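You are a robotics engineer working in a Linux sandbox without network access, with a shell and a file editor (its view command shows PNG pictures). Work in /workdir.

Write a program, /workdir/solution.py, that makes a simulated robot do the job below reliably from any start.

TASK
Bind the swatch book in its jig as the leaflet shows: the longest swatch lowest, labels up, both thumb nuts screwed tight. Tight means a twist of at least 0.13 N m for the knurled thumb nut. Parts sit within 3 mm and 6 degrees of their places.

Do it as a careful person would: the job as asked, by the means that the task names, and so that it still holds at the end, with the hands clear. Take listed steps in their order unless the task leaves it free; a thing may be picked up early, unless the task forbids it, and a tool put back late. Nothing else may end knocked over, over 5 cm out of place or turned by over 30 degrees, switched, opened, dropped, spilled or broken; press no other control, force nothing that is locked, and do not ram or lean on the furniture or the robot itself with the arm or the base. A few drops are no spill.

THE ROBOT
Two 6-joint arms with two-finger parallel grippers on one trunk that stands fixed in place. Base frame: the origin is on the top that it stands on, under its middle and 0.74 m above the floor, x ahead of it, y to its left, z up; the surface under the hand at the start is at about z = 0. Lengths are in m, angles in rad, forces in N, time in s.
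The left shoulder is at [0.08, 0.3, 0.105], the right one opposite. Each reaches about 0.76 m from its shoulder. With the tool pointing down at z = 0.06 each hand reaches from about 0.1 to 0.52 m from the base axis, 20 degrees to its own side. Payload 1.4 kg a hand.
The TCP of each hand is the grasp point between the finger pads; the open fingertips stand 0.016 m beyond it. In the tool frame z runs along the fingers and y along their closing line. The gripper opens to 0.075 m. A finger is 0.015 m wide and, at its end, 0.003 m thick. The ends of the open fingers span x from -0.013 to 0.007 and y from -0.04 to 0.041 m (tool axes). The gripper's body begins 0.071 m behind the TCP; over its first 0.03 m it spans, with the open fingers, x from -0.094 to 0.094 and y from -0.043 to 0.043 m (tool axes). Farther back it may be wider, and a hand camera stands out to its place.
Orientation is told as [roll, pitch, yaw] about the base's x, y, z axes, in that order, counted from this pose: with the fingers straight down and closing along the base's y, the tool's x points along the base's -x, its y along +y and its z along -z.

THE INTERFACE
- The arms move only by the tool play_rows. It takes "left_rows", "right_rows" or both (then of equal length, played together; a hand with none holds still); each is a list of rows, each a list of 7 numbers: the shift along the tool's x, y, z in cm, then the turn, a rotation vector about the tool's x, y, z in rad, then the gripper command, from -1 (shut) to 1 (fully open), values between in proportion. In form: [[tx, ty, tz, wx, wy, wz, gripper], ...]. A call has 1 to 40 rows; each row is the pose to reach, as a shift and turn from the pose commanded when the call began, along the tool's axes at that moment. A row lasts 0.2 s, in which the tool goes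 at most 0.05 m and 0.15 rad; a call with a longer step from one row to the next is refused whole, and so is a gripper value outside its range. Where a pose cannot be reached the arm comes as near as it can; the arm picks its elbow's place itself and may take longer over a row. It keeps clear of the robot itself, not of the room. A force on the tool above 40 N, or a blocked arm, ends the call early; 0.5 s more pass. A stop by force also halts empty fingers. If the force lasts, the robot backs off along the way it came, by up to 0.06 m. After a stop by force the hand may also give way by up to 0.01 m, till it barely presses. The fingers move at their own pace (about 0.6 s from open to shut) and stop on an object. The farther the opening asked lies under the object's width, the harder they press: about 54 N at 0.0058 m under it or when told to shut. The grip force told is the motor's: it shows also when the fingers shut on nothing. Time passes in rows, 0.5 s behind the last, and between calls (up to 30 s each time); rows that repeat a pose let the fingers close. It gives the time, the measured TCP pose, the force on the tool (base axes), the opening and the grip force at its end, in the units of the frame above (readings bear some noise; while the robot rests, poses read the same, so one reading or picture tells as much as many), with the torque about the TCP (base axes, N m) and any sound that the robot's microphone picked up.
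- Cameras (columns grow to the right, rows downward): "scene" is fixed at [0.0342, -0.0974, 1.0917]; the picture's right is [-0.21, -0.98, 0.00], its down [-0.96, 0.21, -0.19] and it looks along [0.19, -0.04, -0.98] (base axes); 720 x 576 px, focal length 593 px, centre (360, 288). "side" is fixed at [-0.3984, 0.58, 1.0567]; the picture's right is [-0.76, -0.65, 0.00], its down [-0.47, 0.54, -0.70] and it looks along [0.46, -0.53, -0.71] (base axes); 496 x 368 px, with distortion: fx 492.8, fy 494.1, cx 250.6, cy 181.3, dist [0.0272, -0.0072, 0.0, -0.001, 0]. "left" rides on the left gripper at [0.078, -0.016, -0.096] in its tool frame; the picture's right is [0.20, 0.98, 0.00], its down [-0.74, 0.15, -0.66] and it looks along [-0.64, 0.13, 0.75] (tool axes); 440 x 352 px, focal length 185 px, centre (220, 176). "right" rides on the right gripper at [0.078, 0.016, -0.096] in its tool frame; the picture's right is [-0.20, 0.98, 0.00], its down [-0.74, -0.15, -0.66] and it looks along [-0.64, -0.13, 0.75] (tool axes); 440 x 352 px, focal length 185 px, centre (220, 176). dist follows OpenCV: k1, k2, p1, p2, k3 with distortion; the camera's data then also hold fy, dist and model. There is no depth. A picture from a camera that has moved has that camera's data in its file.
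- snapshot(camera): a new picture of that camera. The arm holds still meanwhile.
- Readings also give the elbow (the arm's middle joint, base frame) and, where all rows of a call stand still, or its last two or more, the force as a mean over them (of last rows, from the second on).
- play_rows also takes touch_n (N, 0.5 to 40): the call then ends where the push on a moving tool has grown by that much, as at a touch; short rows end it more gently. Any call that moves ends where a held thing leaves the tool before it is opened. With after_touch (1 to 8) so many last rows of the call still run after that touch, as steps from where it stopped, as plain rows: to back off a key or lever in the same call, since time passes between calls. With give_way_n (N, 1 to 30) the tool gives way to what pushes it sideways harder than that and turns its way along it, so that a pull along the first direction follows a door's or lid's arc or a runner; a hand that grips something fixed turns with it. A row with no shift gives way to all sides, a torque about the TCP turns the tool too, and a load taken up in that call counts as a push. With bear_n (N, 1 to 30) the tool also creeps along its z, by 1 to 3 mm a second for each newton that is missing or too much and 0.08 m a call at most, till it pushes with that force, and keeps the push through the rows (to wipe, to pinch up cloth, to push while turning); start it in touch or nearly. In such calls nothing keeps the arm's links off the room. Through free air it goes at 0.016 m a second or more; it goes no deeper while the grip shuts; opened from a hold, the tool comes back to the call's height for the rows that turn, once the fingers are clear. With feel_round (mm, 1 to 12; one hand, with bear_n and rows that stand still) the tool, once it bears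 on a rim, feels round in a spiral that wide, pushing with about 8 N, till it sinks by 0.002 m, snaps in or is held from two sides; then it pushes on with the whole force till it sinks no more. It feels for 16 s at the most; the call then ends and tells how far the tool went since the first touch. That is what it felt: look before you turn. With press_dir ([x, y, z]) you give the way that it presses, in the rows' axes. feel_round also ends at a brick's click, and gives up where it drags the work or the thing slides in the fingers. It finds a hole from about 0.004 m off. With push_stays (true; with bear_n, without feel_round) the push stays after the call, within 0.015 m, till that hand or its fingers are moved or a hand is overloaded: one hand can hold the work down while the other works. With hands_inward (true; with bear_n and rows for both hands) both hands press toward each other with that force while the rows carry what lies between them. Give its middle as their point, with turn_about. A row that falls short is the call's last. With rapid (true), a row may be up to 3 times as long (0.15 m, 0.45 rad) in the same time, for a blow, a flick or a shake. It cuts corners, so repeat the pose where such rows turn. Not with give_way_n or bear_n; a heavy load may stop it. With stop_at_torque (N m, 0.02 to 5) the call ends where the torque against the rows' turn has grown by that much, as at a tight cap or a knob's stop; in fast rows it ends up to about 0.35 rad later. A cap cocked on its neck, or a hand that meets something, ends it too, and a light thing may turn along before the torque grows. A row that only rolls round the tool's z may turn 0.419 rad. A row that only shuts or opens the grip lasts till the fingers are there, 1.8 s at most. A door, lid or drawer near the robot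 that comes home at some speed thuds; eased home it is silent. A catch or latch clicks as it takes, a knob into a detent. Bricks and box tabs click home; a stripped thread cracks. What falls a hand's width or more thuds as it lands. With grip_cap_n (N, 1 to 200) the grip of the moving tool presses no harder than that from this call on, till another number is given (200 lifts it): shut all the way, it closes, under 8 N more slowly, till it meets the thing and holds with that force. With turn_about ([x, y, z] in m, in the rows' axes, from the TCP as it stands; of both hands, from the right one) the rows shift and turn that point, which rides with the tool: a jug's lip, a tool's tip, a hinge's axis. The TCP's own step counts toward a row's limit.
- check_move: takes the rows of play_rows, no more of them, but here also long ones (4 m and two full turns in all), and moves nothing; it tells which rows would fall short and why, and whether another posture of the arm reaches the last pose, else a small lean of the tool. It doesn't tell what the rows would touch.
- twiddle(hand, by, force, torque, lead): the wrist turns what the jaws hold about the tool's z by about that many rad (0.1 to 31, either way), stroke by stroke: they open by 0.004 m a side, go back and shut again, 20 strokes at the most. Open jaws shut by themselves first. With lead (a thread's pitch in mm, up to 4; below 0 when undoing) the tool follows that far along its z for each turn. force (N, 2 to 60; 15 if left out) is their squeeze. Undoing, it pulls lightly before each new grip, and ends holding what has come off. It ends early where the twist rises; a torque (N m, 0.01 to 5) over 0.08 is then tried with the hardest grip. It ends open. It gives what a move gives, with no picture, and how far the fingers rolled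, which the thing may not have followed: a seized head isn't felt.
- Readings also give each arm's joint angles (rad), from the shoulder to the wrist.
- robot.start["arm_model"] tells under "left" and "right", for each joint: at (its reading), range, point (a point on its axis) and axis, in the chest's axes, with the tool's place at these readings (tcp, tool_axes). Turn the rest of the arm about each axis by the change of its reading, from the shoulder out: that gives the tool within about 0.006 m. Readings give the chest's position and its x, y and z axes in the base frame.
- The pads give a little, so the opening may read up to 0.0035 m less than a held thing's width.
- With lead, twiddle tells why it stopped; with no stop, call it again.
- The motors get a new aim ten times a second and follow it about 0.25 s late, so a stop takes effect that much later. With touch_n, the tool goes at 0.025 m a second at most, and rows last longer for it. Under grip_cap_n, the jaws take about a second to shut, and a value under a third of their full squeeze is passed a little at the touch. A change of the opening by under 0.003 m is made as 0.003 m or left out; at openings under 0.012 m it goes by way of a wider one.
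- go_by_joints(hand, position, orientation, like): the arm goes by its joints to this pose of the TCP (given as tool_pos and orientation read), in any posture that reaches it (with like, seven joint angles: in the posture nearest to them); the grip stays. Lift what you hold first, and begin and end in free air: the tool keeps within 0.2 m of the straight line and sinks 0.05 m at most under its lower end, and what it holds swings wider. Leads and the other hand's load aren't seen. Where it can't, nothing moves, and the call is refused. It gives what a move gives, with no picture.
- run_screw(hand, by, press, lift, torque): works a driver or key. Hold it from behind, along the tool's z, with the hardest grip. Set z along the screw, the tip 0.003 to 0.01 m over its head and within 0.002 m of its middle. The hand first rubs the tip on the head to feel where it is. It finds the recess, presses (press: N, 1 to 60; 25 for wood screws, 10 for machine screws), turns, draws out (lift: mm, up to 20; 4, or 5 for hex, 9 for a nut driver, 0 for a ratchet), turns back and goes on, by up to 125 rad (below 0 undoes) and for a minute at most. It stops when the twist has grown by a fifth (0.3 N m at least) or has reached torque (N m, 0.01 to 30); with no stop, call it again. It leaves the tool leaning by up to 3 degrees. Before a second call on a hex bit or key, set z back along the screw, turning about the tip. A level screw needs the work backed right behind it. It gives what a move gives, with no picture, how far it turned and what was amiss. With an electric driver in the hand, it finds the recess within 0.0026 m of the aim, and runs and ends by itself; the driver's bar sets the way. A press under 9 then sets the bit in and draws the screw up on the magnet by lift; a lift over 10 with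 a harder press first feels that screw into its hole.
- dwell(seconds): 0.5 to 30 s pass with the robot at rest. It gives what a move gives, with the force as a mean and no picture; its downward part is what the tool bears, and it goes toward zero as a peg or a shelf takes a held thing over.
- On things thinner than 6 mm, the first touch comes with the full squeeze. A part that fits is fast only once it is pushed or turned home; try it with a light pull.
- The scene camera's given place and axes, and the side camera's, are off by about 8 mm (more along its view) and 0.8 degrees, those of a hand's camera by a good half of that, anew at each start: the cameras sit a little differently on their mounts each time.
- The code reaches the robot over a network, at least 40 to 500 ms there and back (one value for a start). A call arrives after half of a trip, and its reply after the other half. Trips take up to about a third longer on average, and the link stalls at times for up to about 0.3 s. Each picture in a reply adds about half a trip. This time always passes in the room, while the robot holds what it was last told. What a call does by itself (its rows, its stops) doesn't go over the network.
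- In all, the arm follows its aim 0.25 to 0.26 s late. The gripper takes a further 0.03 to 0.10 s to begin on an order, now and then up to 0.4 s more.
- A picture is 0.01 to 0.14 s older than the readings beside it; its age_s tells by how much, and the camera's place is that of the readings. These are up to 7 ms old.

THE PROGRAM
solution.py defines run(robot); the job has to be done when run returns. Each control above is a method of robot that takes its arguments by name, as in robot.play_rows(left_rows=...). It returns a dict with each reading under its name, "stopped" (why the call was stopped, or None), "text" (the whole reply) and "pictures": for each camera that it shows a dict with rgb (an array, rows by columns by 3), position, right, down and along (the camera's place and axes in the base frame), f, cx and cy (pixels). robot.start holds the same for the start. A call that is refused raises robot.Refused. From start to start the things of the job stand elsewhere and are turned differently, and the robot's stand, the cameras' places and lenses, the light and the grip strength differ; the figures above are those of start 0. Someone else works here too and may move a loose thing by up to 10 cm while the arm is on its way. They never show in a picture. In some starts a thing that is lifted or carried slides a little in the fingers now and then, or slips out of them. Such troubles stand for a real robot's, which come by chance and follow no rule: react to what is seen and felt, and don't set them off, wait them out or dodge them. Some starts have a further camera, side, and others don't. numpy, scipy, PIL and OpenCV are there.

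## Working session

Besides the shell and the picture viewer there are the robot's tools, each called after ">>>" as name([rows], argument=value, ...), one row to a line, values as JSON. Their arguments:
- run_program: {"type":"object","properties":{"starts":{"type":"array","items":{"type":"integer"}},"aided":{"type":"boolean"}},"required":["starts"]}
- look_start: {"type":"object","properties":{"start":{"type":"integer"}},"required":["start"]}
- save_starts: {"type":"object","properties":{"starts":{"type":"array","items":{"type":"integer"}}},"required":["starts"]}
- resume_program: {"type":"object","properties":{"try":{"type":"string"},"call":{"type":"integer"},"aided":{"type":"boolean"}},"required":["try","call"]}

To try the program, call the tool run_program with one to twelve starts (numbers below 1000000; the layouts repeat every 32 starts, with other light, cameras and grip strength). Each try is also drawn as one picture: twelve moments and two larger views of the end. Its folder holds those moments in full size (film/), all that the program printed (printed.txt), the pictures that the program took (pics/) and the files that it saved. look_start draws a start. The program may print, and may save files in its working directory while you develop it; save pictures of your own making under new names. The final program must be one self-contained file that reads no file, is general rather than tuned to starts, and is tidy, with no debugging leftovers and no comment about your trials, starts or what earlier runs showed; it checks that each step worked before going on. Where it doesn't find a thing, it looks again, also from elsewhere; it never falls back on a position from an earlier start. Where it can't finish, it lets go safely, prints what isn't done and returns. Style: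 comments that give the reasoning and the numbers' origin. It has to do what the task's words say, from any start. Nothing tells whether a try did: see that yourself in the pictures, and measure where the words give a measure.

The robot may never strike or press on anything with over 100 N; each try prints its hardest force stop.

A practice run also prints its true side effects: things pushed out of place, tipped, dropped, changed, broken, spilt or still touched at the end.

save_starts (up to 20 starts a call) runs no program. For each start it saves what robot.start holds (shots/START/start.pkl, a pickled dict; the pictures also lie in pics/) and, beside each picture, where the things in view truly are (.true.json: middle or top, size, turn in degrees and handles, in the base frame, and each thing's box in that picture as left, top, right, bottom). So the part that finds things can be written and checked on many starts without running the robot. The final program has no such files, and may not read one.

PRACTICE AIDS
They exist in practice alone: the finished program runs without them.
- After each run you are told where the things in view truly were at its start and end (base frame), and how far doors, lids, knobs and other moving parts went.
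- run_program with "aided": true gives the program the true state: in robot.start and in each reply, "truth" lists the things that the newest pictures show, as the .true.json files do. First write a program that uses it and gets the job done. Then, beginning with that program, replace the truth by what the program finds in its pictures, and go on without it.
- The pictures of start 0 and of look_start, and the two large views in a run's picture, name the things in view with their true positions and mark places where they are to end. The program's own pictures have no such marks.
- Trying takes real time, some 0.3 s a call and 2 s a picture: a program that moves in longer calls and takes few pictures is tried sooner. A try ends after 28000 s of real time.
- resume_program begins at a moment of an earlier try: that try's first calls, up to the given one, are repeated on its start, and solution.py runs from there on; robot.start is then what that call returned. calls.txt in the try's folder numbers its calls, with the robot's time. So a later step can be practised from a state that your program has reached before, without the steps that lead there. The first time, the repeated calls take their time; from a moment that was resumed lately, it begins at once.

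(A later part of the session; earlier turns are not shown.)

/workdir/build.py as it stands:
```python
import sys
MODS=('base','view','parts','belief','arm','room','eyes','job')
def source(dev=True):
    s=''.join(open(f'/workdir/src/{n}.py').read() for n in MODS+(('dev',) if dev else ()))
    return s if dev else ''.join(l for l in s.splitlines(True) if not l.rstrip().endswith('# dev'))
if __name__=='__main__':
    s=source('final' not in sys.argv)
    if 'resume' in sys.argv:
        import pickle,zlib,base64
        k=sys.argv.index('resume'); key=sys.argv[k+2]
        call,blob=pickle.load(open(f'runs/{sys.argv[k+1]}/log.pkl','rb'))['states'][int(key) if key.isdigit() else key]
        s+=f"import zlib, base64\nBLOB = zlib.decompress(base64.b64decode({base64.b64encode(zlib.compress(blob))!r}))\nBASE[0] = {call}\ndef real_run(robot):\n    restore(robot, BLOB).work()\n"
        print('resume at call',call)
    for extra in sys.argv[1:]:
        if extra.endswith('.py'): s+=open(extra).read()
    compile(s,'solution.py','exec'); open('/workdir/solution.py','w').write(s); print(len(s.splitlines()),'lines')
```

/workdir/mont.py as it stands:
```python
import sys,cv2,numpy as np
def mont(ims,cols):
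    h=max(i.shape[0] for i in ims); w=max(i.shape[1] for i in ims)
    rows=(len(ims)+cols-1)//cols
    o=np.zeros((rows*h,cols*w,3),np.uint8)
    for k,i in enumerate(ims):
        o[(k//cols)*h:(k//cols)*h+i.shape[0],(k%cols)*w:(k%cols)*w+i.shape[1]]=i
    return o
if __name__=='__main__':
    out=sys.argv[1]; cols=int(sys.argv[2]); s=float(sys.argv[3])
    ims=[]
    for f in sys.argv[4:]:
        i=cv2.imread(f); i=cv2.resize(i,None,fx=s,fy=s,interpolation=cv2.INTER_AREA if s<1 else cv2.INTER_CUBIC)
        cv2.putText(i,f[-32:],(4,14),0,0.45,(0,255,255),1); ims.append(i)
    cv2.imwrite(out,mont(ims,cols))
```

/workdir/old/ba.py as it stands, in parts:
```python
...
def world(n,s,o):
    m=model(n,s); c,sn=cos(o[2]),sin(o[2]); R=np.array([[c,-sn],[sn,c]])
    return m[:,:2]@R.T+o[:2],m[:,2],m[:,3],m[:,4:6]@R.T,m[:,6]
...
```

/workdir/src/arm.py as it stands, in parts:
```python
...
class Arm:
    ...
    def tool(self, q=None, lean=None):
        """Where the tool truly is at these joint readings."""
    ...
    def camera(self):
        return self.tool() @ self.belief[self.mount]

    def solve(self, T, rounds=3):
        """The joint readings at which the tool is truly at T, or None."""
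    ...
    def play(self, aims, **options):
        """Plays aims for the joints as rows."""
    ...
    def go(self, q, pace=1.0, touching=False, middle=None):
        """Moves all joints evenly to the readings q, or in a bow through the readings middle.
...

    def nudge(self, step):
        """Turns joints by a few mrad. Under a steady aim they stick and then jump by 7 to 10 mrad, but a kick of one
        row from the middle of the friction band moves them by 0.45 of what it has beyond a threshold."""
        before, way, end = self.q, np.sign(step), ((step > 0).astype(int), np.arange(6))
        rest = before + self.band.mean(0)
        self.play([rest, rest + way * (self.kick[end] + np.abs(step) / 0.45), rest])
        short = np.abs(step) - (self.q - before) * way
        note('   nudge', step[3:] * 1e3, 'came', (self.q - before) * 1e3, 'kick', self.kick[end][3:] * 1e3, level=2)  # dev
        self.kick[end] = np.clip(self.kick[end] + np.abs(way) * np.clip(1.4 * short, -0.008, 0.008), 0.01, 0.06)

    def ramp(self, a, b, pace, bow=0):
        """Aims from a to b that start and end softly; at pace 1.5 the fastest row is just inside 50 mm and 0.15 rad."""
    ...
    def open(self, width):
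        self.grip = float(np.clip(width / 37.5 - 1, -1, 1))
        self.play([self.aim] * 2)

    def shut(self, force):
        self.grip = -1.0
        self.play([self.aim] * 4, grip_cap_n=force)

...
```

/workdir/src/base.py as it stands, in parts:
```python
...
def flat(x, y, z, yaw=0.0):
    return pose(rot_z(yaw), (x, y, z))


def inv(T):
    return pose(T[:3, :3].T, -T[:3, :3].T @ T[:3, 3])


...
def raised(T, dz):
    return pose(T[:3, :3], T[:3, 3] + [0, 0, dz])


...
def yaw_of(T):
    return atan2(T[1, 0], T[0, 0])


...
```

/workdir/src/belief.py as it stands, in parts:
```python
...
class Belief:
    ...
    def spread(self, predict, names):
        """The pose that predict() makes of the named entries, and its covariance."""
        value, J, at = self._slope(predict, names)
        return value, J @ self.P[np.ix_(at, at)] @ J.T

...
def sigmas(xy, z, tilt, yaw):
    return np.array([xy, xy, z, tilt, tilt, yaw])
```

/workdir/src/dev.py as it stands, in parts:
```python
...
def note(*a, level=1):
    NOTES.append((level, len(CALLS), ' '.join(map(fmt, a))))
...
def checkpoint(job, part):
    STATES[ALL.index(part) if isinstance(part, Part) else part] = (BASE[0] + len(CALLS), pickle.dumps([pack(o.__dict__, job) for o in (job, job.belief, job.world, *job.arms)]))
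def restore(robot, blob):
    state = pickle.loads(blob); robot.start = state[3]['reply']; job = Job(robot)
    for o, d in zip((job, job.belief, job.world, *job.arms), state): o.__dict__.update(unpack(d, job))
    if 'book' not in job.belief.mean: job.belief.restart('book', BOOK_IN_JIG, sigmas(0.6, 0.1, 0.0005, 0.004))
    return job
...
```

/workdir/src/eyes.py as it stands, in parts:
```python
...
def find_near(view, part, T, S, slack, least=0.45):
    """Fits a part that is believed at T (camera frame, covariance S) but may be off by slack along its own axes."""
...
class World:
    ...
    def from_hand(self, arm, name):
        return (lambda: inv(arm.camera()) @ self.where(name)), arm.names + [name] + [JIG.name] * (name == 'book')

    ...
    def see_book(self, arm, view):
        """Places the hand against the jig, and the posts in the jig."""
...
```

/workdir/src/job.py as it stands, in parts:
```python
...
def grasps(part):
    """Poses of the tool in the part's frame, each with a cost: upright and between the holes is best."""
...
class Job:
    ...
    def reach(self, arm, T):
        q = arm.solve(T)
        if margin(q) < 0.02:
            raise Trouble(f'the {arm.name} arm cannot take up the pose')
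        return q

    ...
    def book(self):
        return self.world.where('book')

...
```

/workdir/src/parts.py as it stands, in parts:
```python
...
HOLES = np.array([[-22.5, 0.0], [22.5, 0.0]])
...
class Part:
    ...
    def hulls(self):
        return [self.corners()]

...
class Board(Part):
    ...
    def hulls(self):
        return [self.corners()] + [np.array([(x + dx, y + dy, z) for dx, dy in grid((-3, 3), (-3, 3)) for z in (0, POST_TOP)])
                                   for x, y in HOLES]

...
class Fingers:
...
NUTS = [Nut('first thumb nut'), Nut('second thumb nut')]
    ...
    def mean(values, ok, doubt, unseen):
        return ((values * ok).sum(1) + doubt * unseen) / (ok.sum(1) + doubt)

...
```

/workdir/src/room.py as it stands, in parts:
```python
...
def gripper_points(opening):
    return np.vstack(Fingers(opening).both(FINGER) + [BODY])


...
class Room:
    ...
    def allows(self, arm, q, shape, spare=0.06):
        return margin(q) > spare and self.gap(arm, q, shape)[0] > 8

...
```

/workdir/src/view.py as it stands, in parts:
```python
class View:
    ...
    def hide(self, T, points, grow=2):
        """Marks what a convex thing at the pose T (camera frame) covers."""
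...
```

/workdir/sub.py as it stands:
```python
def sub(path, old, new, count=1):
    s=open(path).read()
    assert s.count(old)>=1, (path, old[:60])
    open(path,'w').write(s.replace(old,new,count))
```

>>> resume_program(try="014_start33", call=565, aided=true)

```text
start 33: the program ran to its end; ended at 1105 s after 38 calls; force stops 0; side effects: none; picture: runs/016_start33/film.png
truly, at the start (base frame, m): back board middle [0.347, 0.168, 0.025], turned -5.0 degrees; black swatch card middle [0.266, -0.323, 0.014], turned -93.0 degrees; blue swatch card middle [0.19, 0.181, 0.014], turned -99.0 degrees; green swatch card middle [0.217, 0.349, 0.014], turned -99.0 degrees; red swatch card middle [0.276, -0.154, 0.014], turned -93.0 degrees; orange swatch card middle [0.204, 0.265, 0.014], turned -99.0 degrees; yellow swatch card middle [0.261, -0.408, 0.014], turned -93.0 degrees; pink swatch card middle [0.177, 0.097, 0.014], turned -99.0 degrees; white swatch card middle [0.138, -0.096, 0.002], turned 19.0 degrees; header card middle [0.435, -0.173, 0.014], turned -107.0 degrees; binding strip middle [0.413, -0.25, 0.014], turned -107.0 degrees; knurled thumb nut middle [0.412, -0.427, 0.007], turned -2.0 degrees; knurled thumb nut middle [0.453, -0.414, 0.007], turned -97.0 degrees; ribbed rest middle [0.425, -0.207, 0.006], turned -107.0 degrees; ribbed rest middle [0.269, -0.279, 0.006], turned -93.0 degrees; ribbed rest middle [0.197, 0.22, 0.006], turned -99.0 degrees
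truly, at the end (base frame, m): back board middle [0.301, -0.049, 0.035], turned -90.0 degrees; black swatch card middle [0.292, -0.049, 0.016], turned -91.0 degrees; blue swatch card middle [0.297, -0.049, 0.02], turned -91.0 degrees; green swatch card middle [0.303, -0.049, 0.024], turned -90.0 degrees; red swatch card middle [0.31, -0.048, 0.028], turned -90.0 degrees; orange swatch card middle [0.315, -0.05, 0.032], turned -90.0 degrees; yellow swatch card middle [0.322, -0.05, 0.035], turned -90.0 degrees; pink swatch card middle [0.329, -0.049, 0.039], turned -90.0 degrees; white swatch card middle [0.334, -0.049, 0.043], turned -91.0 degrees; header card middle [0.343, -0.049, 0.047], turned -91.0 degrees; binding strip middle [0.343, -0.049, 0.05], turned -91.0 degrees; knurled thumb nut middle [0.412, -0.427, 0.007], turned -2.0 degrees; knurled thumb nut middle [0.32, -0.049, 0.064], turned -87.0 degrees; ribbed rest middle [0.425, -0.207, 0.006], turned -107.0 degrees; ribbed rest middle [0.269, -0.277, 0.006], turned -93.0 degrees; binding leaflet middle [0.597, -0.004, 0.133], turned -89.0 degrees
calls 38 troubles 0 ['    ~~~~~~~~~~~~~~~~~~~~~~~~~~~~~~~~~~~~~~~~~~~~~^^^^^^^^^^^^\n  File "solution.py", line 1678, in screw\n    raise SystemError(\'end\')\nSystemError: end\n']
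```

```bash
cd /workdir; grep -v '^2' runs/016_start33/notes.txt | grep -v '^1 [0-9]* TEXT' | cut -c1-900; ls runs/016_start33/pics | tail -8
```

```text
0 0 PICK first thumb nut right cost 0.07 G 0.00 -0.00 flip False spot 
1 3   find jig score 0.74 0.73 agree 0.97 0.96 off [0.01 -0.99 0.30 0.03 0.17 -0.27]
1 3   jig True 11.9
1 3   posts 0.56 2.8 [-0.36 -0.02 -0.01 0.00 -0.00 0.22]
1 5   find jig score 0.76 0.76 agree 0.89 0.89 off [0.72 -0.18 -0.11 -0.15 0.07 -0.05]
1 5   jig True 6.3
1 5   posts 0.52 1.04 [-0.39 0.10 -0.01 -0.00 -0.00 0.25]
1 8   find first thumb nut score 0.84 0.81 agree 0.94 0.94 off [0.29 -0.79 0.29 -0.01 -0.01 -1.07]
1 10   find first thumb nut score 0.83 0.80 agree 1.00 1.00 off [0.65 -0.03 0.07 0.02 -0.03 5.9]
1 12   find first thumb nut score 0.84 0.81 agree 1.00 1.00 off [0.38 0.28 0.10 -0.01 0.02 -0.08]
1 12   trim [-0.22 -1.73] h 23.5
1 13   trim [0.41 0.31] h 22.9
1 14   find first thumb nut score 0.84 0.81 agree 1.00 1.00 off [-0.04 -0.76 0.27 0.02 -0.04 3.6]
1 14   trim [0.51 0.66] h 22.5
1 15   down, short 0.66
1 16   shut 18.5 24.8
1 17   find first thumb nut score 0.80 0.74 agree 1.00 1.00 off [-0.05 0.20 -0.17 -0.12 -0.32 -0.00]
1 17   held [-0.14 0.04 20.4] [1.32 0.02 -104.7] 0.14
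1 22   find first thumb nut score 0.78 0.74 agree 0.72 0.33 off [0.18 -0.06 -0.21 0.12 0.14 0.00]
1 22   held [-0.13 0.06 20.4] [1.29 0.08 -104.7] 0.25
1 22   find jig score 0.77 0.77 agree 0.93 0.93 off [0.96 -0.70 -0.09 0.15 0.23 -0.10]
1 22   jig True 11.1
1 22   trim [2.9 1.57] h 6.3
1 23   trim [0.02 0.30] h 6.7
1 24   find first thumb nut score 0.79 0.74 agree 0.72 0.72 off [-0.05 -0.14 -0.37 0.26 1.14 0.00]
1 24   held [-0.17 0.06 20.5] [1.23 0.18 -104.7] 0.56
1 24   find jig score 0.76 0.76 agree 0.89 0.86 off [-0.71 0.27 0.42 0.28 0.57 -0.17]
1 24   jig True 15.1
1 24   trim [-0.27 -0.04] h 6.5
0 24 NUT over at [0.62 0.35 6.5 -0.04 -1.48 0.19] F [-2.7 -3.3 -3.1] M [-0.04 -0.04 0.02] open 18.5 q [0.77 0.52 -0.27 1.33 -0.02 0.02]
0 25 NUT push 2 at [0.39 -0.71 -1.61 -1.82 0.03 0.15] F [-6.2 -6.3 -0.70] M [0.15 -0.01 -0.03] open 18.5 q [0.77 0.55 -0.27 1.33 -0.02 0.01]
0 26 NUT push 4 at [0.64 -0.92 -1.91 -1.99 -0.04 0.14] F [-4.8 -4.6 1.90] M [0.15 -0.03 -0.01] open 18.5 q [0.77 0.55 -0.27 1.33 -0.02 0.02]
0 27 NUT push 7 at [0.68 -0.91 -1.94 -2.0 -0.02 0.14] F [-6.5 -5.4 1.10] M [0.11 -0.08 -0.02] open 18.5 q [0.77 0.55 -0.27 1.33 -0.02 0.01]
0 28 NUT push 10 at [0.36 -1.22 -2.3 -2.5 0.49 0.13] F [-7.1 -6.6 1.80] M [0.14 -0.09 -0.02] open 18.5 q [0.77 0.56 -0.28 1.33 -0.02 0.01]
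1 29   find first thumb nut score 0.78 0.74 agree 0.82 0.82 off [-0.04 -0.22 -0.07 0.20 -0.01 0.00]
1 29   held [-0.24 0.02 20.5] [1.17 0.27 -104.7] 0.74
0 30 NUT twiddle at [2.1 0.68 -10.5 -12.6 -0.31 -214.0] F [3.9 2.9 3.0] M [-0.04 0.00 0.08] open 75.0 q [0.65 0.38 0.01 1.28 -0.01 2.0]
0 30 TEXT t: 955.9
left_tool_pos: [-0.2147, 0.5758, 0.1635]
left_orientation: [0.007, -0.227, 2.367]
left_ft_force: [0.0, 0.0, 1.1]
left_mean force: [-0.05, 0.23, 0.1]
left_wrist_torque: [0.03, 0.0, 0.01]
left_opening: 0.069
left_grasp_force: 0.0
left_joint angles: [-2.353, 0.449, 0.0, 1.103, 1.363, 1.58, 0.014]
left_elbow: [-0.0351, 0.395, 0.3429]
right_tool_pos: [0.3253, -0.0516, 0.0712]
right_orientation: [-0.089, -0.054, -1.388]
right_ft_force: [3.9, 2.9, 3.0]
right_mean force: [3.09, 3.01, 3.19]
right_wrist_torque: [-0.04, 0.0, 0.08]
right_opening: 0.075
right_grasp_force: 0.0
right_joint angles: [0.648, 0.377, 0.0, 1.583, 1.285, 1.578, 2.039]
right_elbow: [0.154, -0.2291, 0.3501]
chest position: [-0.0, 0.0, 0.105]
chest axes: [[1.0, 0.0, 0.0], [0.0, 1.0, 0.0], [0.0, 0.0, 1.0]]
fingers rolled: 1.78
strokes: 4
0 32 NUT twiddle at [-6.0 -4.4 -9.6 -13.7 3.6 -215.9] F [4.4 3.8 2.3] M [-0.04 0.09 0.07] open 75.0 q [0.63 0.34 0.06 1.27 0.02 2.0]
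0 32 TEXT t: 1029.6
left_tool_pos: [-0.2147, 0.5758, 0.1635]
left_orientation: [0.007, -0.227, 2.367]
left_ft_force: [0.3, 0.8, 0.2]
left_mean force: [0.09, -0.1, 0.19]
left_wrist_torque: [-0.02, 0.02, 0.03]
left_opening: 0.069
left_grasp_force: 0.1
left_joint angles: [-2.353, 0.449, 0.0, 1.103, 1.363, 1.581, 0.014]
left_elbow: [-0.0351, 0.395, 0.3429]
right_tool_pos: [0.3177, -0.0573, 0.072]
right_orientation: [-0.108, -0.028, -1.408]
right_ft_force: [4.4, 3.8, 2.3]
right_mean force: [3.98, 3.64, 2.52]
right_wrist_torque: [-0.04, 0.09, 0.07]
right_opening: 0.075
right_grasp_force: 0.1
right_joint angles: [0.634, 0.344, 0.0, 1.634, 1.274, 1.546, 2.042]
right_elbow: [0.1481, -0.2361, 0.3541]
chest position: [-0.0, 0.0, 0.105]
chest axes: [[1.0, 0.0, 0.0], [0.0, 1.0, 0.0], [0.0, 0.0, 1.0]]
fingers rolled: 0.052
strokes: 3
0 34 NUT twiddle at [-0.56 -3.7 -10.4 -8.9 7.2 -217.8] F [6.4 4.4 2.4] M [-0.03 0.04 0.04] open 75.0 q [0.61 0.32 0.11 1.21 0.05 2.0]
0 34 TEXT t: 1102.3
left_tool_pos: [-0.2148, 0.5758, 0.1635]
left_orientation: [0.007, -0.227, 2.367]
left_ft_force: [-0.6, 0.7, -0.3]
left_mean force: [0.03, 0.0, -0.06]
left_wrist_torque: [0.01, -0.01, 0.0]
left_opening: 0.069
left_grasp_force: 0.1
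left_joint angles: [-2.353, 0.449, 0.0, 1.103, 1.363, 1.581, 0.014]
left_elbow: [-0.0351, 0.395, 0.3429]
right_tool_pos: [0.3228, -0.0572, 0.0709]
right_orientation: [-0.08, 0.012, -1.431]
right_ft_force: [6.4, 4.4, 2.4]
right_mean force: [5.81, 4.48, 2.17]
right_wrist_torque: [-0.03, 0.04, 0.04]
right_opening: 0.075
right_grasp_force: 0.0
right_joint angles: [0.614, 0.318, 0.0, 1.677, 1.215, 1.524, 2.042]
right_elbow: [0.144, -0.241, 0.3559]
chest position: [-0.0, 0.0, 0.105]
chest axes: [[1.0, 0.0, 0.0], [0.0, 1.0, 0.0], [0.0, 0.0, 1.0]]
fingers rolled: 0.052
strokes: 3
0 38 CRASH Traceback (most recent call last):
  File "solution.py", line 1644, in run
    try: real_run(Recorder(robot))
         ~~~~~~~~^^^^^^^^^^^^^^^^^
  File "solution.py", line 1656, in real_run
    restore(robot, BLOB).work()
    ~~~~~~~~~~~~~~~~~~~~~~~~~^^
  File "solution.py", line 1583, in work
    self.advance(part)
    ~~~~~~~~~~~~^^^^^^
  File "solution.py", line 1562, in advance
    (self.screw if part in NUTS else self.put_in)(arm, place)
    ~~~~~~~~~~~~~~~~~~~~~~~~~~~~~~~~~~~~~~~~~~~~~^^^^^^^^^^^^
  File "solution.py", line 1678, in screw
    raise SystemError('end')
SystemError: end

647_right.json
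647_right.png
650_right.json
650_right.png
653_right.json
653_right.png
656_right.json
656_right.png
```

```bash
cd /workdir; python - <<'E'
import pickle
L=pickle.load(open('runs/016_start33/log.pkl','rb'))
for c in L['calls']:
    if c[0]=='twiddle': print({k:v for k,v in c[2].items() if not k.startswith(('left','right','chest','text','truth'))})
print(L['calls'][27][2]['t'])
E
tail -14 runs/016_start33/calls.txt | cut -c1-250; ls runs/016_start33 runs/016_start33/film; python vw.py 016_start33 24 29 31 33 35 38 z3 "c(120,320,60,250)" n3 raw
```

```text
{'stopped': None, 't': 955.9, 'fingers rolled': 1.78, 'strokes': 4, 'pictures': {}}
{'stopped': None, 't': 1029.6, 'fingers rolled': 0.052, 'strokes': 3, 'pictures': {}}
{'stopped': None, 't': 1102.3, 'fingers rolled': 0.052, 'strokes': 3, 'pictures': {}}
887.0
590 883.0 s play_rows
591 884.2 s play_rows
592 885.6 s play_rows
593 887.0 s play_rows
594 887.0 s snapshot
595 955.9 s twiddle
596 955.9 s snapshot
597 1029.6 s twiddle
598 1029.7 s snapshot
599 1102.3 s twiddle
600 1102.4 s snapshot
601 1103.2 s go_by_joints
602 1104.8 s play_rows
603 1104.8 s snapshot
runs/016_start33:
calls.txt
film
film.png
log.pkl
notes.txt
pics
printed.txt
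solution.py

runs/016_start33/film:
00_0s.png
01_66s.png
02_92s.png
03_137s.png
04_202s.png
05_253s.png
06_350s.png
07_435s.png
08_605s.png
09_829s.png
10_956s.png
11_1105s.png
```

View /workdir/v/a.png

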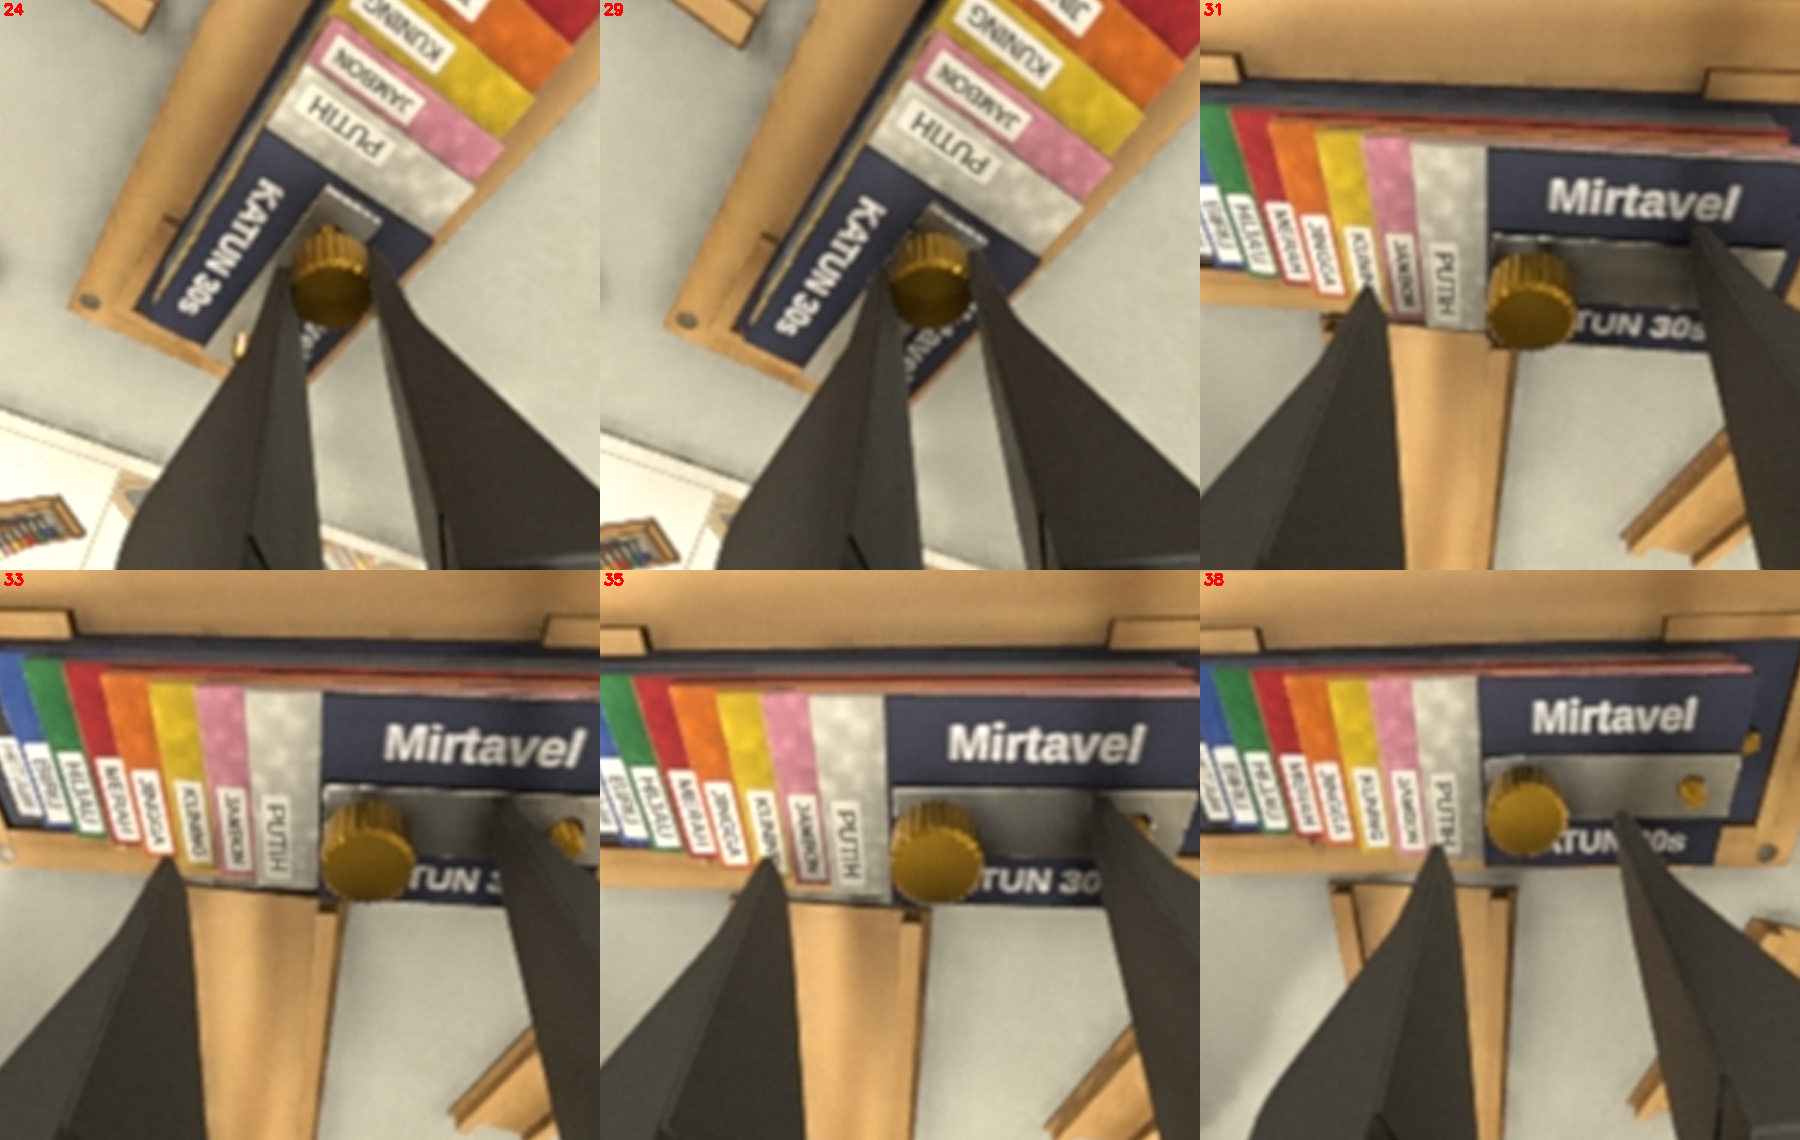

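```bash
cd /workdir; python - <<'E'
from sub import sub
A='src/arm.py'
sub(A,'''    def nudge(self, step):''','''    def follow(self, path):
        """Plays a path of readings, a row each. Each aim leads in the way that its joint is going just then."""
        lead = self.band.mean(0) + np.diff(self.band, axis=0) / 2 * np.tanh(np.gradient(path, axis=0) / 0.0005)
        self.play(self.ramp(self.aim, path[0] + lead[0], 1.5) + list((path + lead)[1:]))

    def nudge(self, step):''')
E
cat > x_nut2.py <<'E'
UPRIGHT = next(grasps(NUTS[0]))[0]
def truth(job, arm):
    r = job.robot.snapshot(camera=arm.name)
    return [(t['name'][:8], t.get('middle'), t.get('turn_deg', t.get('turn'))) for t in r.get('truth', []) if 'nut' in t['name'] or 'strip' in t['name']]
def turns(self, arm, post, height):
    options = []
    for a in np.arange(0, 2 * pi, 0.1):
        q = arm.solve(self.book() @ flat(*post, height, a) @ UPRIGHT, 1)
        if self.room.allows(arm, q, gripper_points(40)): options.append((q[5], a))
    options.sort()
    return np.unwrap([a for _, a in options])[[0, -1]]
def arc(self, arm, post, T, angle, drop):
    axis = self.book() @ flat(*post, 0)
    n = int(abs(angle) / 0.1) + 2
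    return np.array([self.reach(arm, axis @ flat(0, 0, -drop * s, angle * s) @ inv(axis) @ T) for s in np.linspace(0, 1, n)])
def state(self, arm, post, tag):
    r = arm.reply; D = inv(self.book() @ flat(*post, 0)) @ arm.tool() @ inv(UPRIGHT)
    note('S', tag, 'at', D[:3, 3], 'tilt', D[:2, 2] * 100, 'roll', arm.q[5], 'lag', (arm.aim - arm.q) * 1e3, 'F', r[arm.name + '_ft_force'], 'M', r[arm.name + '_wrist_torque'], 'open', arm.opening, r[arm.name + '_grasp_force'], r.get('sound', ''), level=0)
    return D
def real_run(robot):
    self = restore(robot, BLOB); arm = self.arms[1]; post = HOLES[0]
    note('truth', robot.snapshot(camera='right').get('truth')[:1], level=0)
    first, last = turns(self, arm, post, 45); note('range', first, last, level=0)
    for k in range(16):
        D = state(self, arm, post, 'start'); a = yaw_of(D); a = last + (a - last) % (2 * pi)
        path = arc(self, arm, post, raised(arm.tool(), -3), last - a, 0.8 * (a - last) / 2 / pi)
        for piece in np.array_split(np.arange(len(path) - 1), 3):
            arm.follow(path[piece[0]:piece[-1] + 2]); D = state(self, arm, post, 'turn')
        note('T', k, 'turned', np.degrees(a - last), truth(self, arm), level=0)
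        checkpoint(self, f'k{k}')
        height = D[2, 3]
        arm.go(arm.q, 1, True); arm.held = None; arm.open(38)
        state(self, arm, post, 'opened')
        back = arc(self, arm, post, self.book() @ flat(*post, height, last) @ UPRIGHT, first - last, 0)
        arm.follow(back); state(self, arm, post, 'back')
        view = arm.view()
        T, S = self.belief.spread(*self.world.from_hand(arm, 'book'))
        fit = find_near(view, NUTS[0], T @ flat(*post, height), S, sigmas(1.5, 1.5, 0.01, 0.001))
        for hull in NUTS[0].hulls(): view.hide(T @ flat(*post, height), hull, 3)
        self.world.see_book(arm, view)
        if fit: note('N', (inv(self.book()) @ arm.camera() @ fit.T)[:3, 3], truth(self, arm), level=0)
        arm.shut(12)
E
python build.py resume 016_start33 on x_nut2.py; python - <<'E'
import json,glob
print(json.load(open(glob.glob('/workdir/shots/0/pics/*scene.true.json')[0]))[:1] if glob.glob('/workdir/shots/0/pics/*scene.true.json') else glob.glob('/workdir/shots/0/*'))
E
```

```text
resume at call 594
1703 linesTraceback (most recent call last):
  File "<stdin>", line 2, in <module>
KeyError: slice(None, 1, None)
```

```bash
cd /workdir; python - <<'E'
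import pickle
L=pickle.load(open('runs/016_start33/log.pkl','rb'))
t=L['calls'][28][2].get('truth'); print(type(t)); print(str(t)[:900])
E
```

```text
<class 'list'>
[{'name': 'back board', 'centre': [0.3, -0.05, 0.035], 'size': [0.06, 0.202, 0.05], 'yaw': -90.0, 'tilt': 0, 'foot_top_z': [0.01, 0.06]}, {'name': 'black swatch card', 'centre': [0.291, -0.05, 0.016], 'size': [0.054, 0.172, 0.004], 'yaw': -91.0, 'tilt': 0, 'foot_top_z': [0.014, 0.018]}, {'name': 'blue swatch card', 'centre': [0.297, -0.05, 0.02], 'size': [0.054, 0.16, 0.004], 'yaw': -91.0, 'tilt': 0, 'foot_top_z': [0.018, 0.022]}, {'name': 'green swatch card', 'centre': [0.303, -0.05, 0.024], 'size': [0.054, 0.148, 0.004], 'yaw': -90.0, 'tilt': 0, 'foot_top_z': [0.022, 0.026]}, {'name': 'red swatch card', 'centre': [0.31, -0.049, 0.028], 'size': [0.054, 0.136, 0.004], 'yaw': -90.0, 'tilt': 0, 'foot_top_z': [0.026, 0.03]}, {'name': 'orange swatch card', 'centre': [0.315, -0.05, 0.032], 'size': [0.054, 0.124, 0.004], 'yaw': -90.0, 'tilt': 0, 'foot_top_z': [0.03, 0.034]}, {'name': 'yellow s
```

```bash
cd /workdir; python - <<'E'
from sub import sub
X='x_nut2.py'
sub(X,"[(t['name'][:8], t.get('middle'), t.get('turn_deg', t.get('turn'))) for t in r.get('truth', []) if 'nut' in t['name'] or 'strip' in t['name']]","str([(t['centre'], t['foot_top_z'][0], t['yaw'], t['tilt']) for t in r.get('truth', []) if ('nut' in t['name'] or 'strip' in t['name']) and t['centre'][2] > 0.03])")
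sub(X,"    note('truth', robot.snapshot(camera='right').get('truth')[:1], level=0)\n","    note('truth', truth(self, arm), level=0)\n")
E
python build.py resume 016_start33 on x_nut2.py
```

```text
resume at call 594
1703 lines
```

>>> resume_program(try="016_start33", call=594, aided=true)

```text
start 33: the program ran to its end; ended at 1312 s after 167 calls; force stops 0; side effects: none; picture: runs/017_start33/film.png
truly, at the start (base frame, m): back board middle [0.347, 0.168, 0.025], turned -5.0 degrees; black swatch card middle [0.266, -0.323, 0.014], turned -93.0 degrees; blue swatch card middle [0.19, 0.181, 0.014], turned -99.0 degrees; green swatch card middle [0.217, 0.349, 0.014], turned -99.0 degrees; red swatch card middle [0.276, -0.154, 0.014], turned -93.0 degrees; orange swatch card middle [0.204, 0.265, 0.014], turned -99.0 degrees; yellow swatch card middle [0.261, -0.408, 0.014], turned -93.0 degrees; pink swatch card middle [0.177, 0.097, 0.014], turned -99.0 degrees; white swatch card middle [0.138, -0.096, 0.002], turned 19.0 degrees; header card middle [0.435, -0.173, 0.014], turned -107.0 degrees; binding strip middle [0.413, -0.25, 0.014], turned -107.0 degrees; knurled thumb nut middle [0.412, -0.427, 0.007], turned -2.0 degrees; knurled thumb nut middle [0.453, -0.414, 0.007], turned -97.0 degrees; ribbed rest middle [0.425, -0.207, 0.006], turned -107.0 degrees; ribbed rest middle [0.269, -0.279, 0.006], turned -93.0 degrees; ribbed rest middle [0.197, 0.22, 0.006], turned -99.0 degrees
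truly, at the end (base frame, m): back board middle [0.301, -0.05, 0.035], turned -90.0 degrees; black swatch card middle [0.292, -0.05, 0.016], turned -91.0 degrees; blue swatch card middle [0.297, -0.05, 0.02], turned -91.0 degrees; green swatch card middle [0.303, -0.05, 0.024], turned -91.0 degrees; red swatch card middle [0.31, -0.049, 0.028], turned -91.0 degrees; orange swatch card middle [0.315, -0.05, 0.032], turned -91.0 degrees; yellow swatch card middle [0.322, -0.051, 0.036], turned -90.0 degrees; pink swatch card middle [0.328, -0.05, 0.04], turned -90.0 degrees; white swatch card middle [0.333, -0.05, 0.044], turned -91.0 degrees; header card middle [0.342, -0.051, 0.047], turned -91.0 degrees; binding strip middle [0.342, -0.051, 0.051], turned -91.0 degrees; knurled thumb nut middle [0.412, -0.427, 0.007], turned -2.0 degrees; knurled thumb nut middle [0.32, -0.05, 0.061], turned 36.0 degrees; ribbed rest middle [0.425, -0.207, 0.006], turned -107.0 degrees; ribbed rest middle [0.269, -0.277, 0.006], turned -93.0 degrees; binding leaflet middle [0.597, -0.004, 0.133], turned -89.0 degrees
calls 167 troubles 0 []
```

```bash
cd /workdir; grep '^0' runs/017_start33/notes.txt | head -26| cut -c1-230;  grep -E '^0 [0-9]+ (T|N) ' runs/017_start33/notes.txt | cut -c1-200
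```

```text
0 1 truth [([0.342, -0.05, 0.05], 0.048, -91.0, 0), ([0.319, -0.05, 0.064], 0.058, 8.0, 0)]
0 1 range 2.9 -1.28
0 1 S start at [0.30 -1.37 48.0] tilt [1.58 2.0] roll 0.01 lag [-0.03 45.7 -1.44 -3.4 -1.81 -1.82] F [-7.1 -6.6 1.80] M [0.14 -0.09 -0.02] open 18.5 25.5 
0 2 S turn at [0.12 -0.56 48.4] tilt [0.83 0.23] roll 0.61 lag [-9.1 -25.6 16.9 -12.2 18.9 34.8] F [7.0 6.6 2.6] M [-0.12 -0.10 0.09] open 18.5 25.2 
0 3 S turn at [0.34 -0.45 48.9] tilt [0.16 -1.74] roll 1.25 lag [-5.4 -22.0 14.5 -7.9 18.6 34.4] F [7.7 5.6 3.4] M [-0.21 0.08 0.11] open 18.5 25.6 
0 4 S turn at [0.66 0.57 48.6] tilt [-1.27 -2.8] roll 1.94 lag [1.20 -23.6 15.3 -6.7 -4.4 38.4] F [6.9 4.4 2.8] M [-0.17 0.09 0.15] open 18.5 25.6 
0 5 T 0 turned 118.6 [([0.342, -0.051, 0.051], 0.048, -91.0, 1), ([0.319, -0.051, 0.065], 0.058, -109.0, 1)]
0 7 S opened at [1.12 0.66 48.6] tilt [-1.23 -2.8] roll 1.95 lag [-0.83 -6.0 -8.4 2.7 -3.1 -16.0] F [-1.00 -1.00 -1.00] M [-0.02 -0.01 -0.10] open 37.6 0.10 
0 9 S back at [-2.9 1.38 51.3] tilt [0.50 -1.19] roll -1.97 lag [-7.1 -31.0 19.4 -20.3 -12.9 -42.8] F [3.5 6.5 2.0] M [-0.03 0.14 -0.08] open 37.6 0.10 
0 11 N [-20.4 -1.66 46.3] [([0.342, -0.05, 0.05], 0.048, -91.0, 0), ([0.319, -0.05, 0.064], 0.058, -110.0, 0)]
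0 12 S start at [-2.5 1.52 49.9] tilt [0.48 -1.21] roll -2.00 lag [-5.0 -29.3 11.5 -13.8 -11.1 -16.1] F [5.2 7.5 1.70] M [-0.10 0.07 -0.08] open 19.4 11.5 
0 13 S turn at [2.8 3.9 49.6] tilt [-1.40 -0.62] roll -0.65 lag [-7.0 22.7 -17.6 14.0 -15.2 38.2] F [-5.0 -6.8 -0.30] M [0.02 0.21 0.10] open 19.4 11.8 
0 14 S turn at [7.3 -0.24 50.0] tilt [-3.1 -0.17] roll 0.60 lag [-2.8 -30.8 19.3 -4.6 -3.5 37.2] F [7.8 6.6 3.3] M [0.03 0.03 0.13] open 19.4 11.1 
0 15 S turn at [1.79 -3.4 49.1] tilt [-1.14 0.41] roll 1.94 lag [4.5 -26.6 11.8 -5.1 17.3 39.7] F [6.0 2.9 2.5] M [-0.06 -0.19 0.13] open 19.4 11.5 
0 16 T 1 turned 239.9 [([0.342, -0.05, 0.05], 0.048, -91.0, 0), ([0.32, -0.05, 0.063], 0.057, 11.0, 0)]
0 18 S opened at [2.2 -3.5 49.1] tilt [-1.06 0.48] roll 1.95 lag [-0.73 -6.8 -7.7 1.57 -0.43 -14.0] F [-2.7 -2.4 -1.90] M [-0.01 -0.03 -0.04] open 38.2 0.00 
0 20 S back at [1.44 -1.19 51.1] tilt [-1.26 0.34] roll -1.97 lag [-6.9 -34.5 18.7 -15.5 8.5 -41.0] F [4.7 7.6 1.80] M [-0.09 0.08 -0.09] open 38.2 0.00 
0 22 N [-21.2 0.01 45.9] [([0.342, -0.05, 0.05], 0.048, -91.0, 0), ([0.32, -0.05, 0.063], 0.057, 11.0, 0)]
0 23 S start at [1.28 0.49 51.1] tilt [-1.15 -0.01] roll -2.00 lag [-5.7 -33.8 17.7 -13.9 6.9 -14.7] F [4.2 7.4 2.0] M [-0.06 -0.01 -0.09] open 19.4 10.5 
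0 24 S turn at [1.65 -0.54 50.5] tilt [-0.30 1.10] roll -0.65 lag [-7.2 25.4 -22.4 15.4 12.2 36.5] F [-6.4 -5.6 -0.40] M [-0.06 -0.03 0.08] open 19.2 10.0 
0 25 S turn at [1.24 -0.63 50.9] tilt [-0.60 -0.60] roll 0.61 lag [-5.1 -28.4 14.2 -7.3 15.9 27.5] F [7.6 6.2 2.2] M [-0.06 -0.05 0.08] open 18.9 7.2 
0 26 S turn at [1.21 1.13 50.1] tilt [-0.89 -2.0] roll 1.94 lag [5.9 -31.6 16.3 -6.3 -3.2 45.3] F [6.1 4.6 1.00] M [-0.03 -0.15 0.10] open 18.9 7.9 
0 27 T 2 turned 240.2 [([0.343, -0.05, 0.05], 0.048, -91.0, 0), ([0.321, -0.05, 0.063], 0.056, 144.0, 0)]
0 29 S opened at [1.93 0.83 49.9] tilt [-0.80 -2.0] roll 1.95 lag [0.36 -5.8 -8.7 2.8 -1.97 -13.7] F [-0.30 -0.60 -0.80] M [-0.01 0.02 -0.11] open 37.7 0.10 
0 31 S back at [-2.1 -0.57 51.6] tilt [0.29 -1.11] roll -1.97 lag [-6.7 -27.6 10.1 -13.9 -10.3 -41.5] F [4.2 7.0 2.7] M [-0.03 0.10 -0.06] open 37.7 0.00 
0 33 N [-18.8 -1.13 45.5] [([0.343, -0.05, 0.05], 0.048, -91.0, 0), ([0.321, -0.05, 0.063], 0.056, 143.0, 0)]
0 5 T 0 turned 118.6 [([0.342, -0.051, 0.051], 0.048, -91.0, 1), ([0.319, -0.051, 0.065], 0.058, -109.0, 1)]
0 11 N [-20.4 -1.66 46.3] [([0.342, -0.05, 0.05], 0.048, -91.0, 0), ([0.319, -0.05, 0.064], 0.058, -110.0, 0)]
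0 16 T 1 turned 239.9 [([0.342, -0.05, 0.05], 0.048, -91.0, 0), ([0.32, -0.05, 0.063], 0.057, 11.0, 0)]
0 22 N [-21.2 0.01 45.9] [([0.342, -0.05, 0.05], 0.048, -91.0, 0), ([0.32, -0.05, 0.063], 0.057, 11.0, 0)]
0 27 T 2 turned 240.2 [([0.343, -0.05, 0.05], 0.048, -91.0, 0), ([0.321, -0.05, 0.063], 0.056, 144.0, 0)]
0 33 N [-18.8 -1.13 45.5] [([0.343, -0.05, 0.05], 0.048, -91.0, 0), ([0.321, -0.05, 0.063], 0.056, 143.0, 0)]
0 38 T 3 turned 239.9 [([0.342, -0.05, 0.05], 0.048, -91.0, 0), ([0.319, -0.05, 0.062], 0.056, -96.0, 0)]
0 48 T 4 turned 240.0 [([0.342, -0.051, 0.051], 0.049, -91.0, 0), ([0.32, -0.05, 0.061], 0.055, 37.0, 0)]
0 54 N [-20.0 -0.91 47.0] [([0.342, -0.051, 0.051], 0.049, -91.0, 0), ([0.32, -0.05, 0.061], 0.055, 36.0, 0)]
0 59 T 5 turned 240.0 [([0.342, -0.051, 0.051], 0.049, -91.0, 0), ([0.32, -0.05, 0.061], 0.055, 36.0, 0)]
0 65 N [-19.1 -0.96 48.0] [([0.342, -0.051, 0.051], 0.049, -91.0, 0), ([0.32, -0.05, 0.061], 0.055, 36.0, 0)]
0 70 T 6 turned 240.0 [([0.342, -0.051, 0.051], 0.049, -91.0, 0), ([0.32, -0.05, 0.061], 0.055, 36.0, 0)]
0 76 N [-18.7 -1.80 49.9] [([0.342, -0.051, 0.051], 0.049, -91.0, 0), ([0.32, -0.05, 0.061], 0.055, 36.0, 0)]
0 81 T 7 turned 240.0 [([0.342, -0.051, 0.051], 0.049, -91.0, 0), ([0.32, -0.05, 0.061], 0.055, 36.0, 0)]
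0 91 T 8 turned 239.8 [([0.342, -0.051, 0.051], 0.049, -91.0, 0), ([0.32, -0.05, 0.061], 0.055, 36.0, 0)]
0 101 T 9 turned 240.0 [([0.342, -0.051, 0.051], 0.049, -91.0, 0), ([0.32, -0.05, 0.061], 0.055, 36.0, 0)]
0 111 T 10 turned 240.0 [([0.342, -0.051, 0.051], 0.049, -91.0, 0), ([0.32, -0.05, 0.061], 0.055, 36.0, 0)]
0 121 T 11 turned 240.0 [([0.342, -0.051, 0.051], 0.049, -91.0, 0), ([0.32, -0.05, 0.061], 0.055, 36.0, 0)]
0 131 T 12 turned 239.9 [([0.342, -0.051, 0.051], 0.049, -91.0, 0), ([0.32, -0.05, 0.061], 0.055, 36.0, 0)]
0 141 T 13 turned 239.9 [([0.342, -0.051, 0.051], 0.049, -91.0, 0), ([0.32, -0.05, 0.061], 0.055, 36.0, 0)]
0 151 T 14 turned 240.0 [([0.342, -0.051, 0.051], 0.049, -91.0, 0), ([0.32, -0.05, 0.061], 0.055, 36.0, 0)]
0 161 T 15 turned 239.9 [([0.342, -0.051, 0.051], 0.049, -91.0, 0), ([0.32, -0.05, 0.061], 0.055, 36.0, 0)]
```

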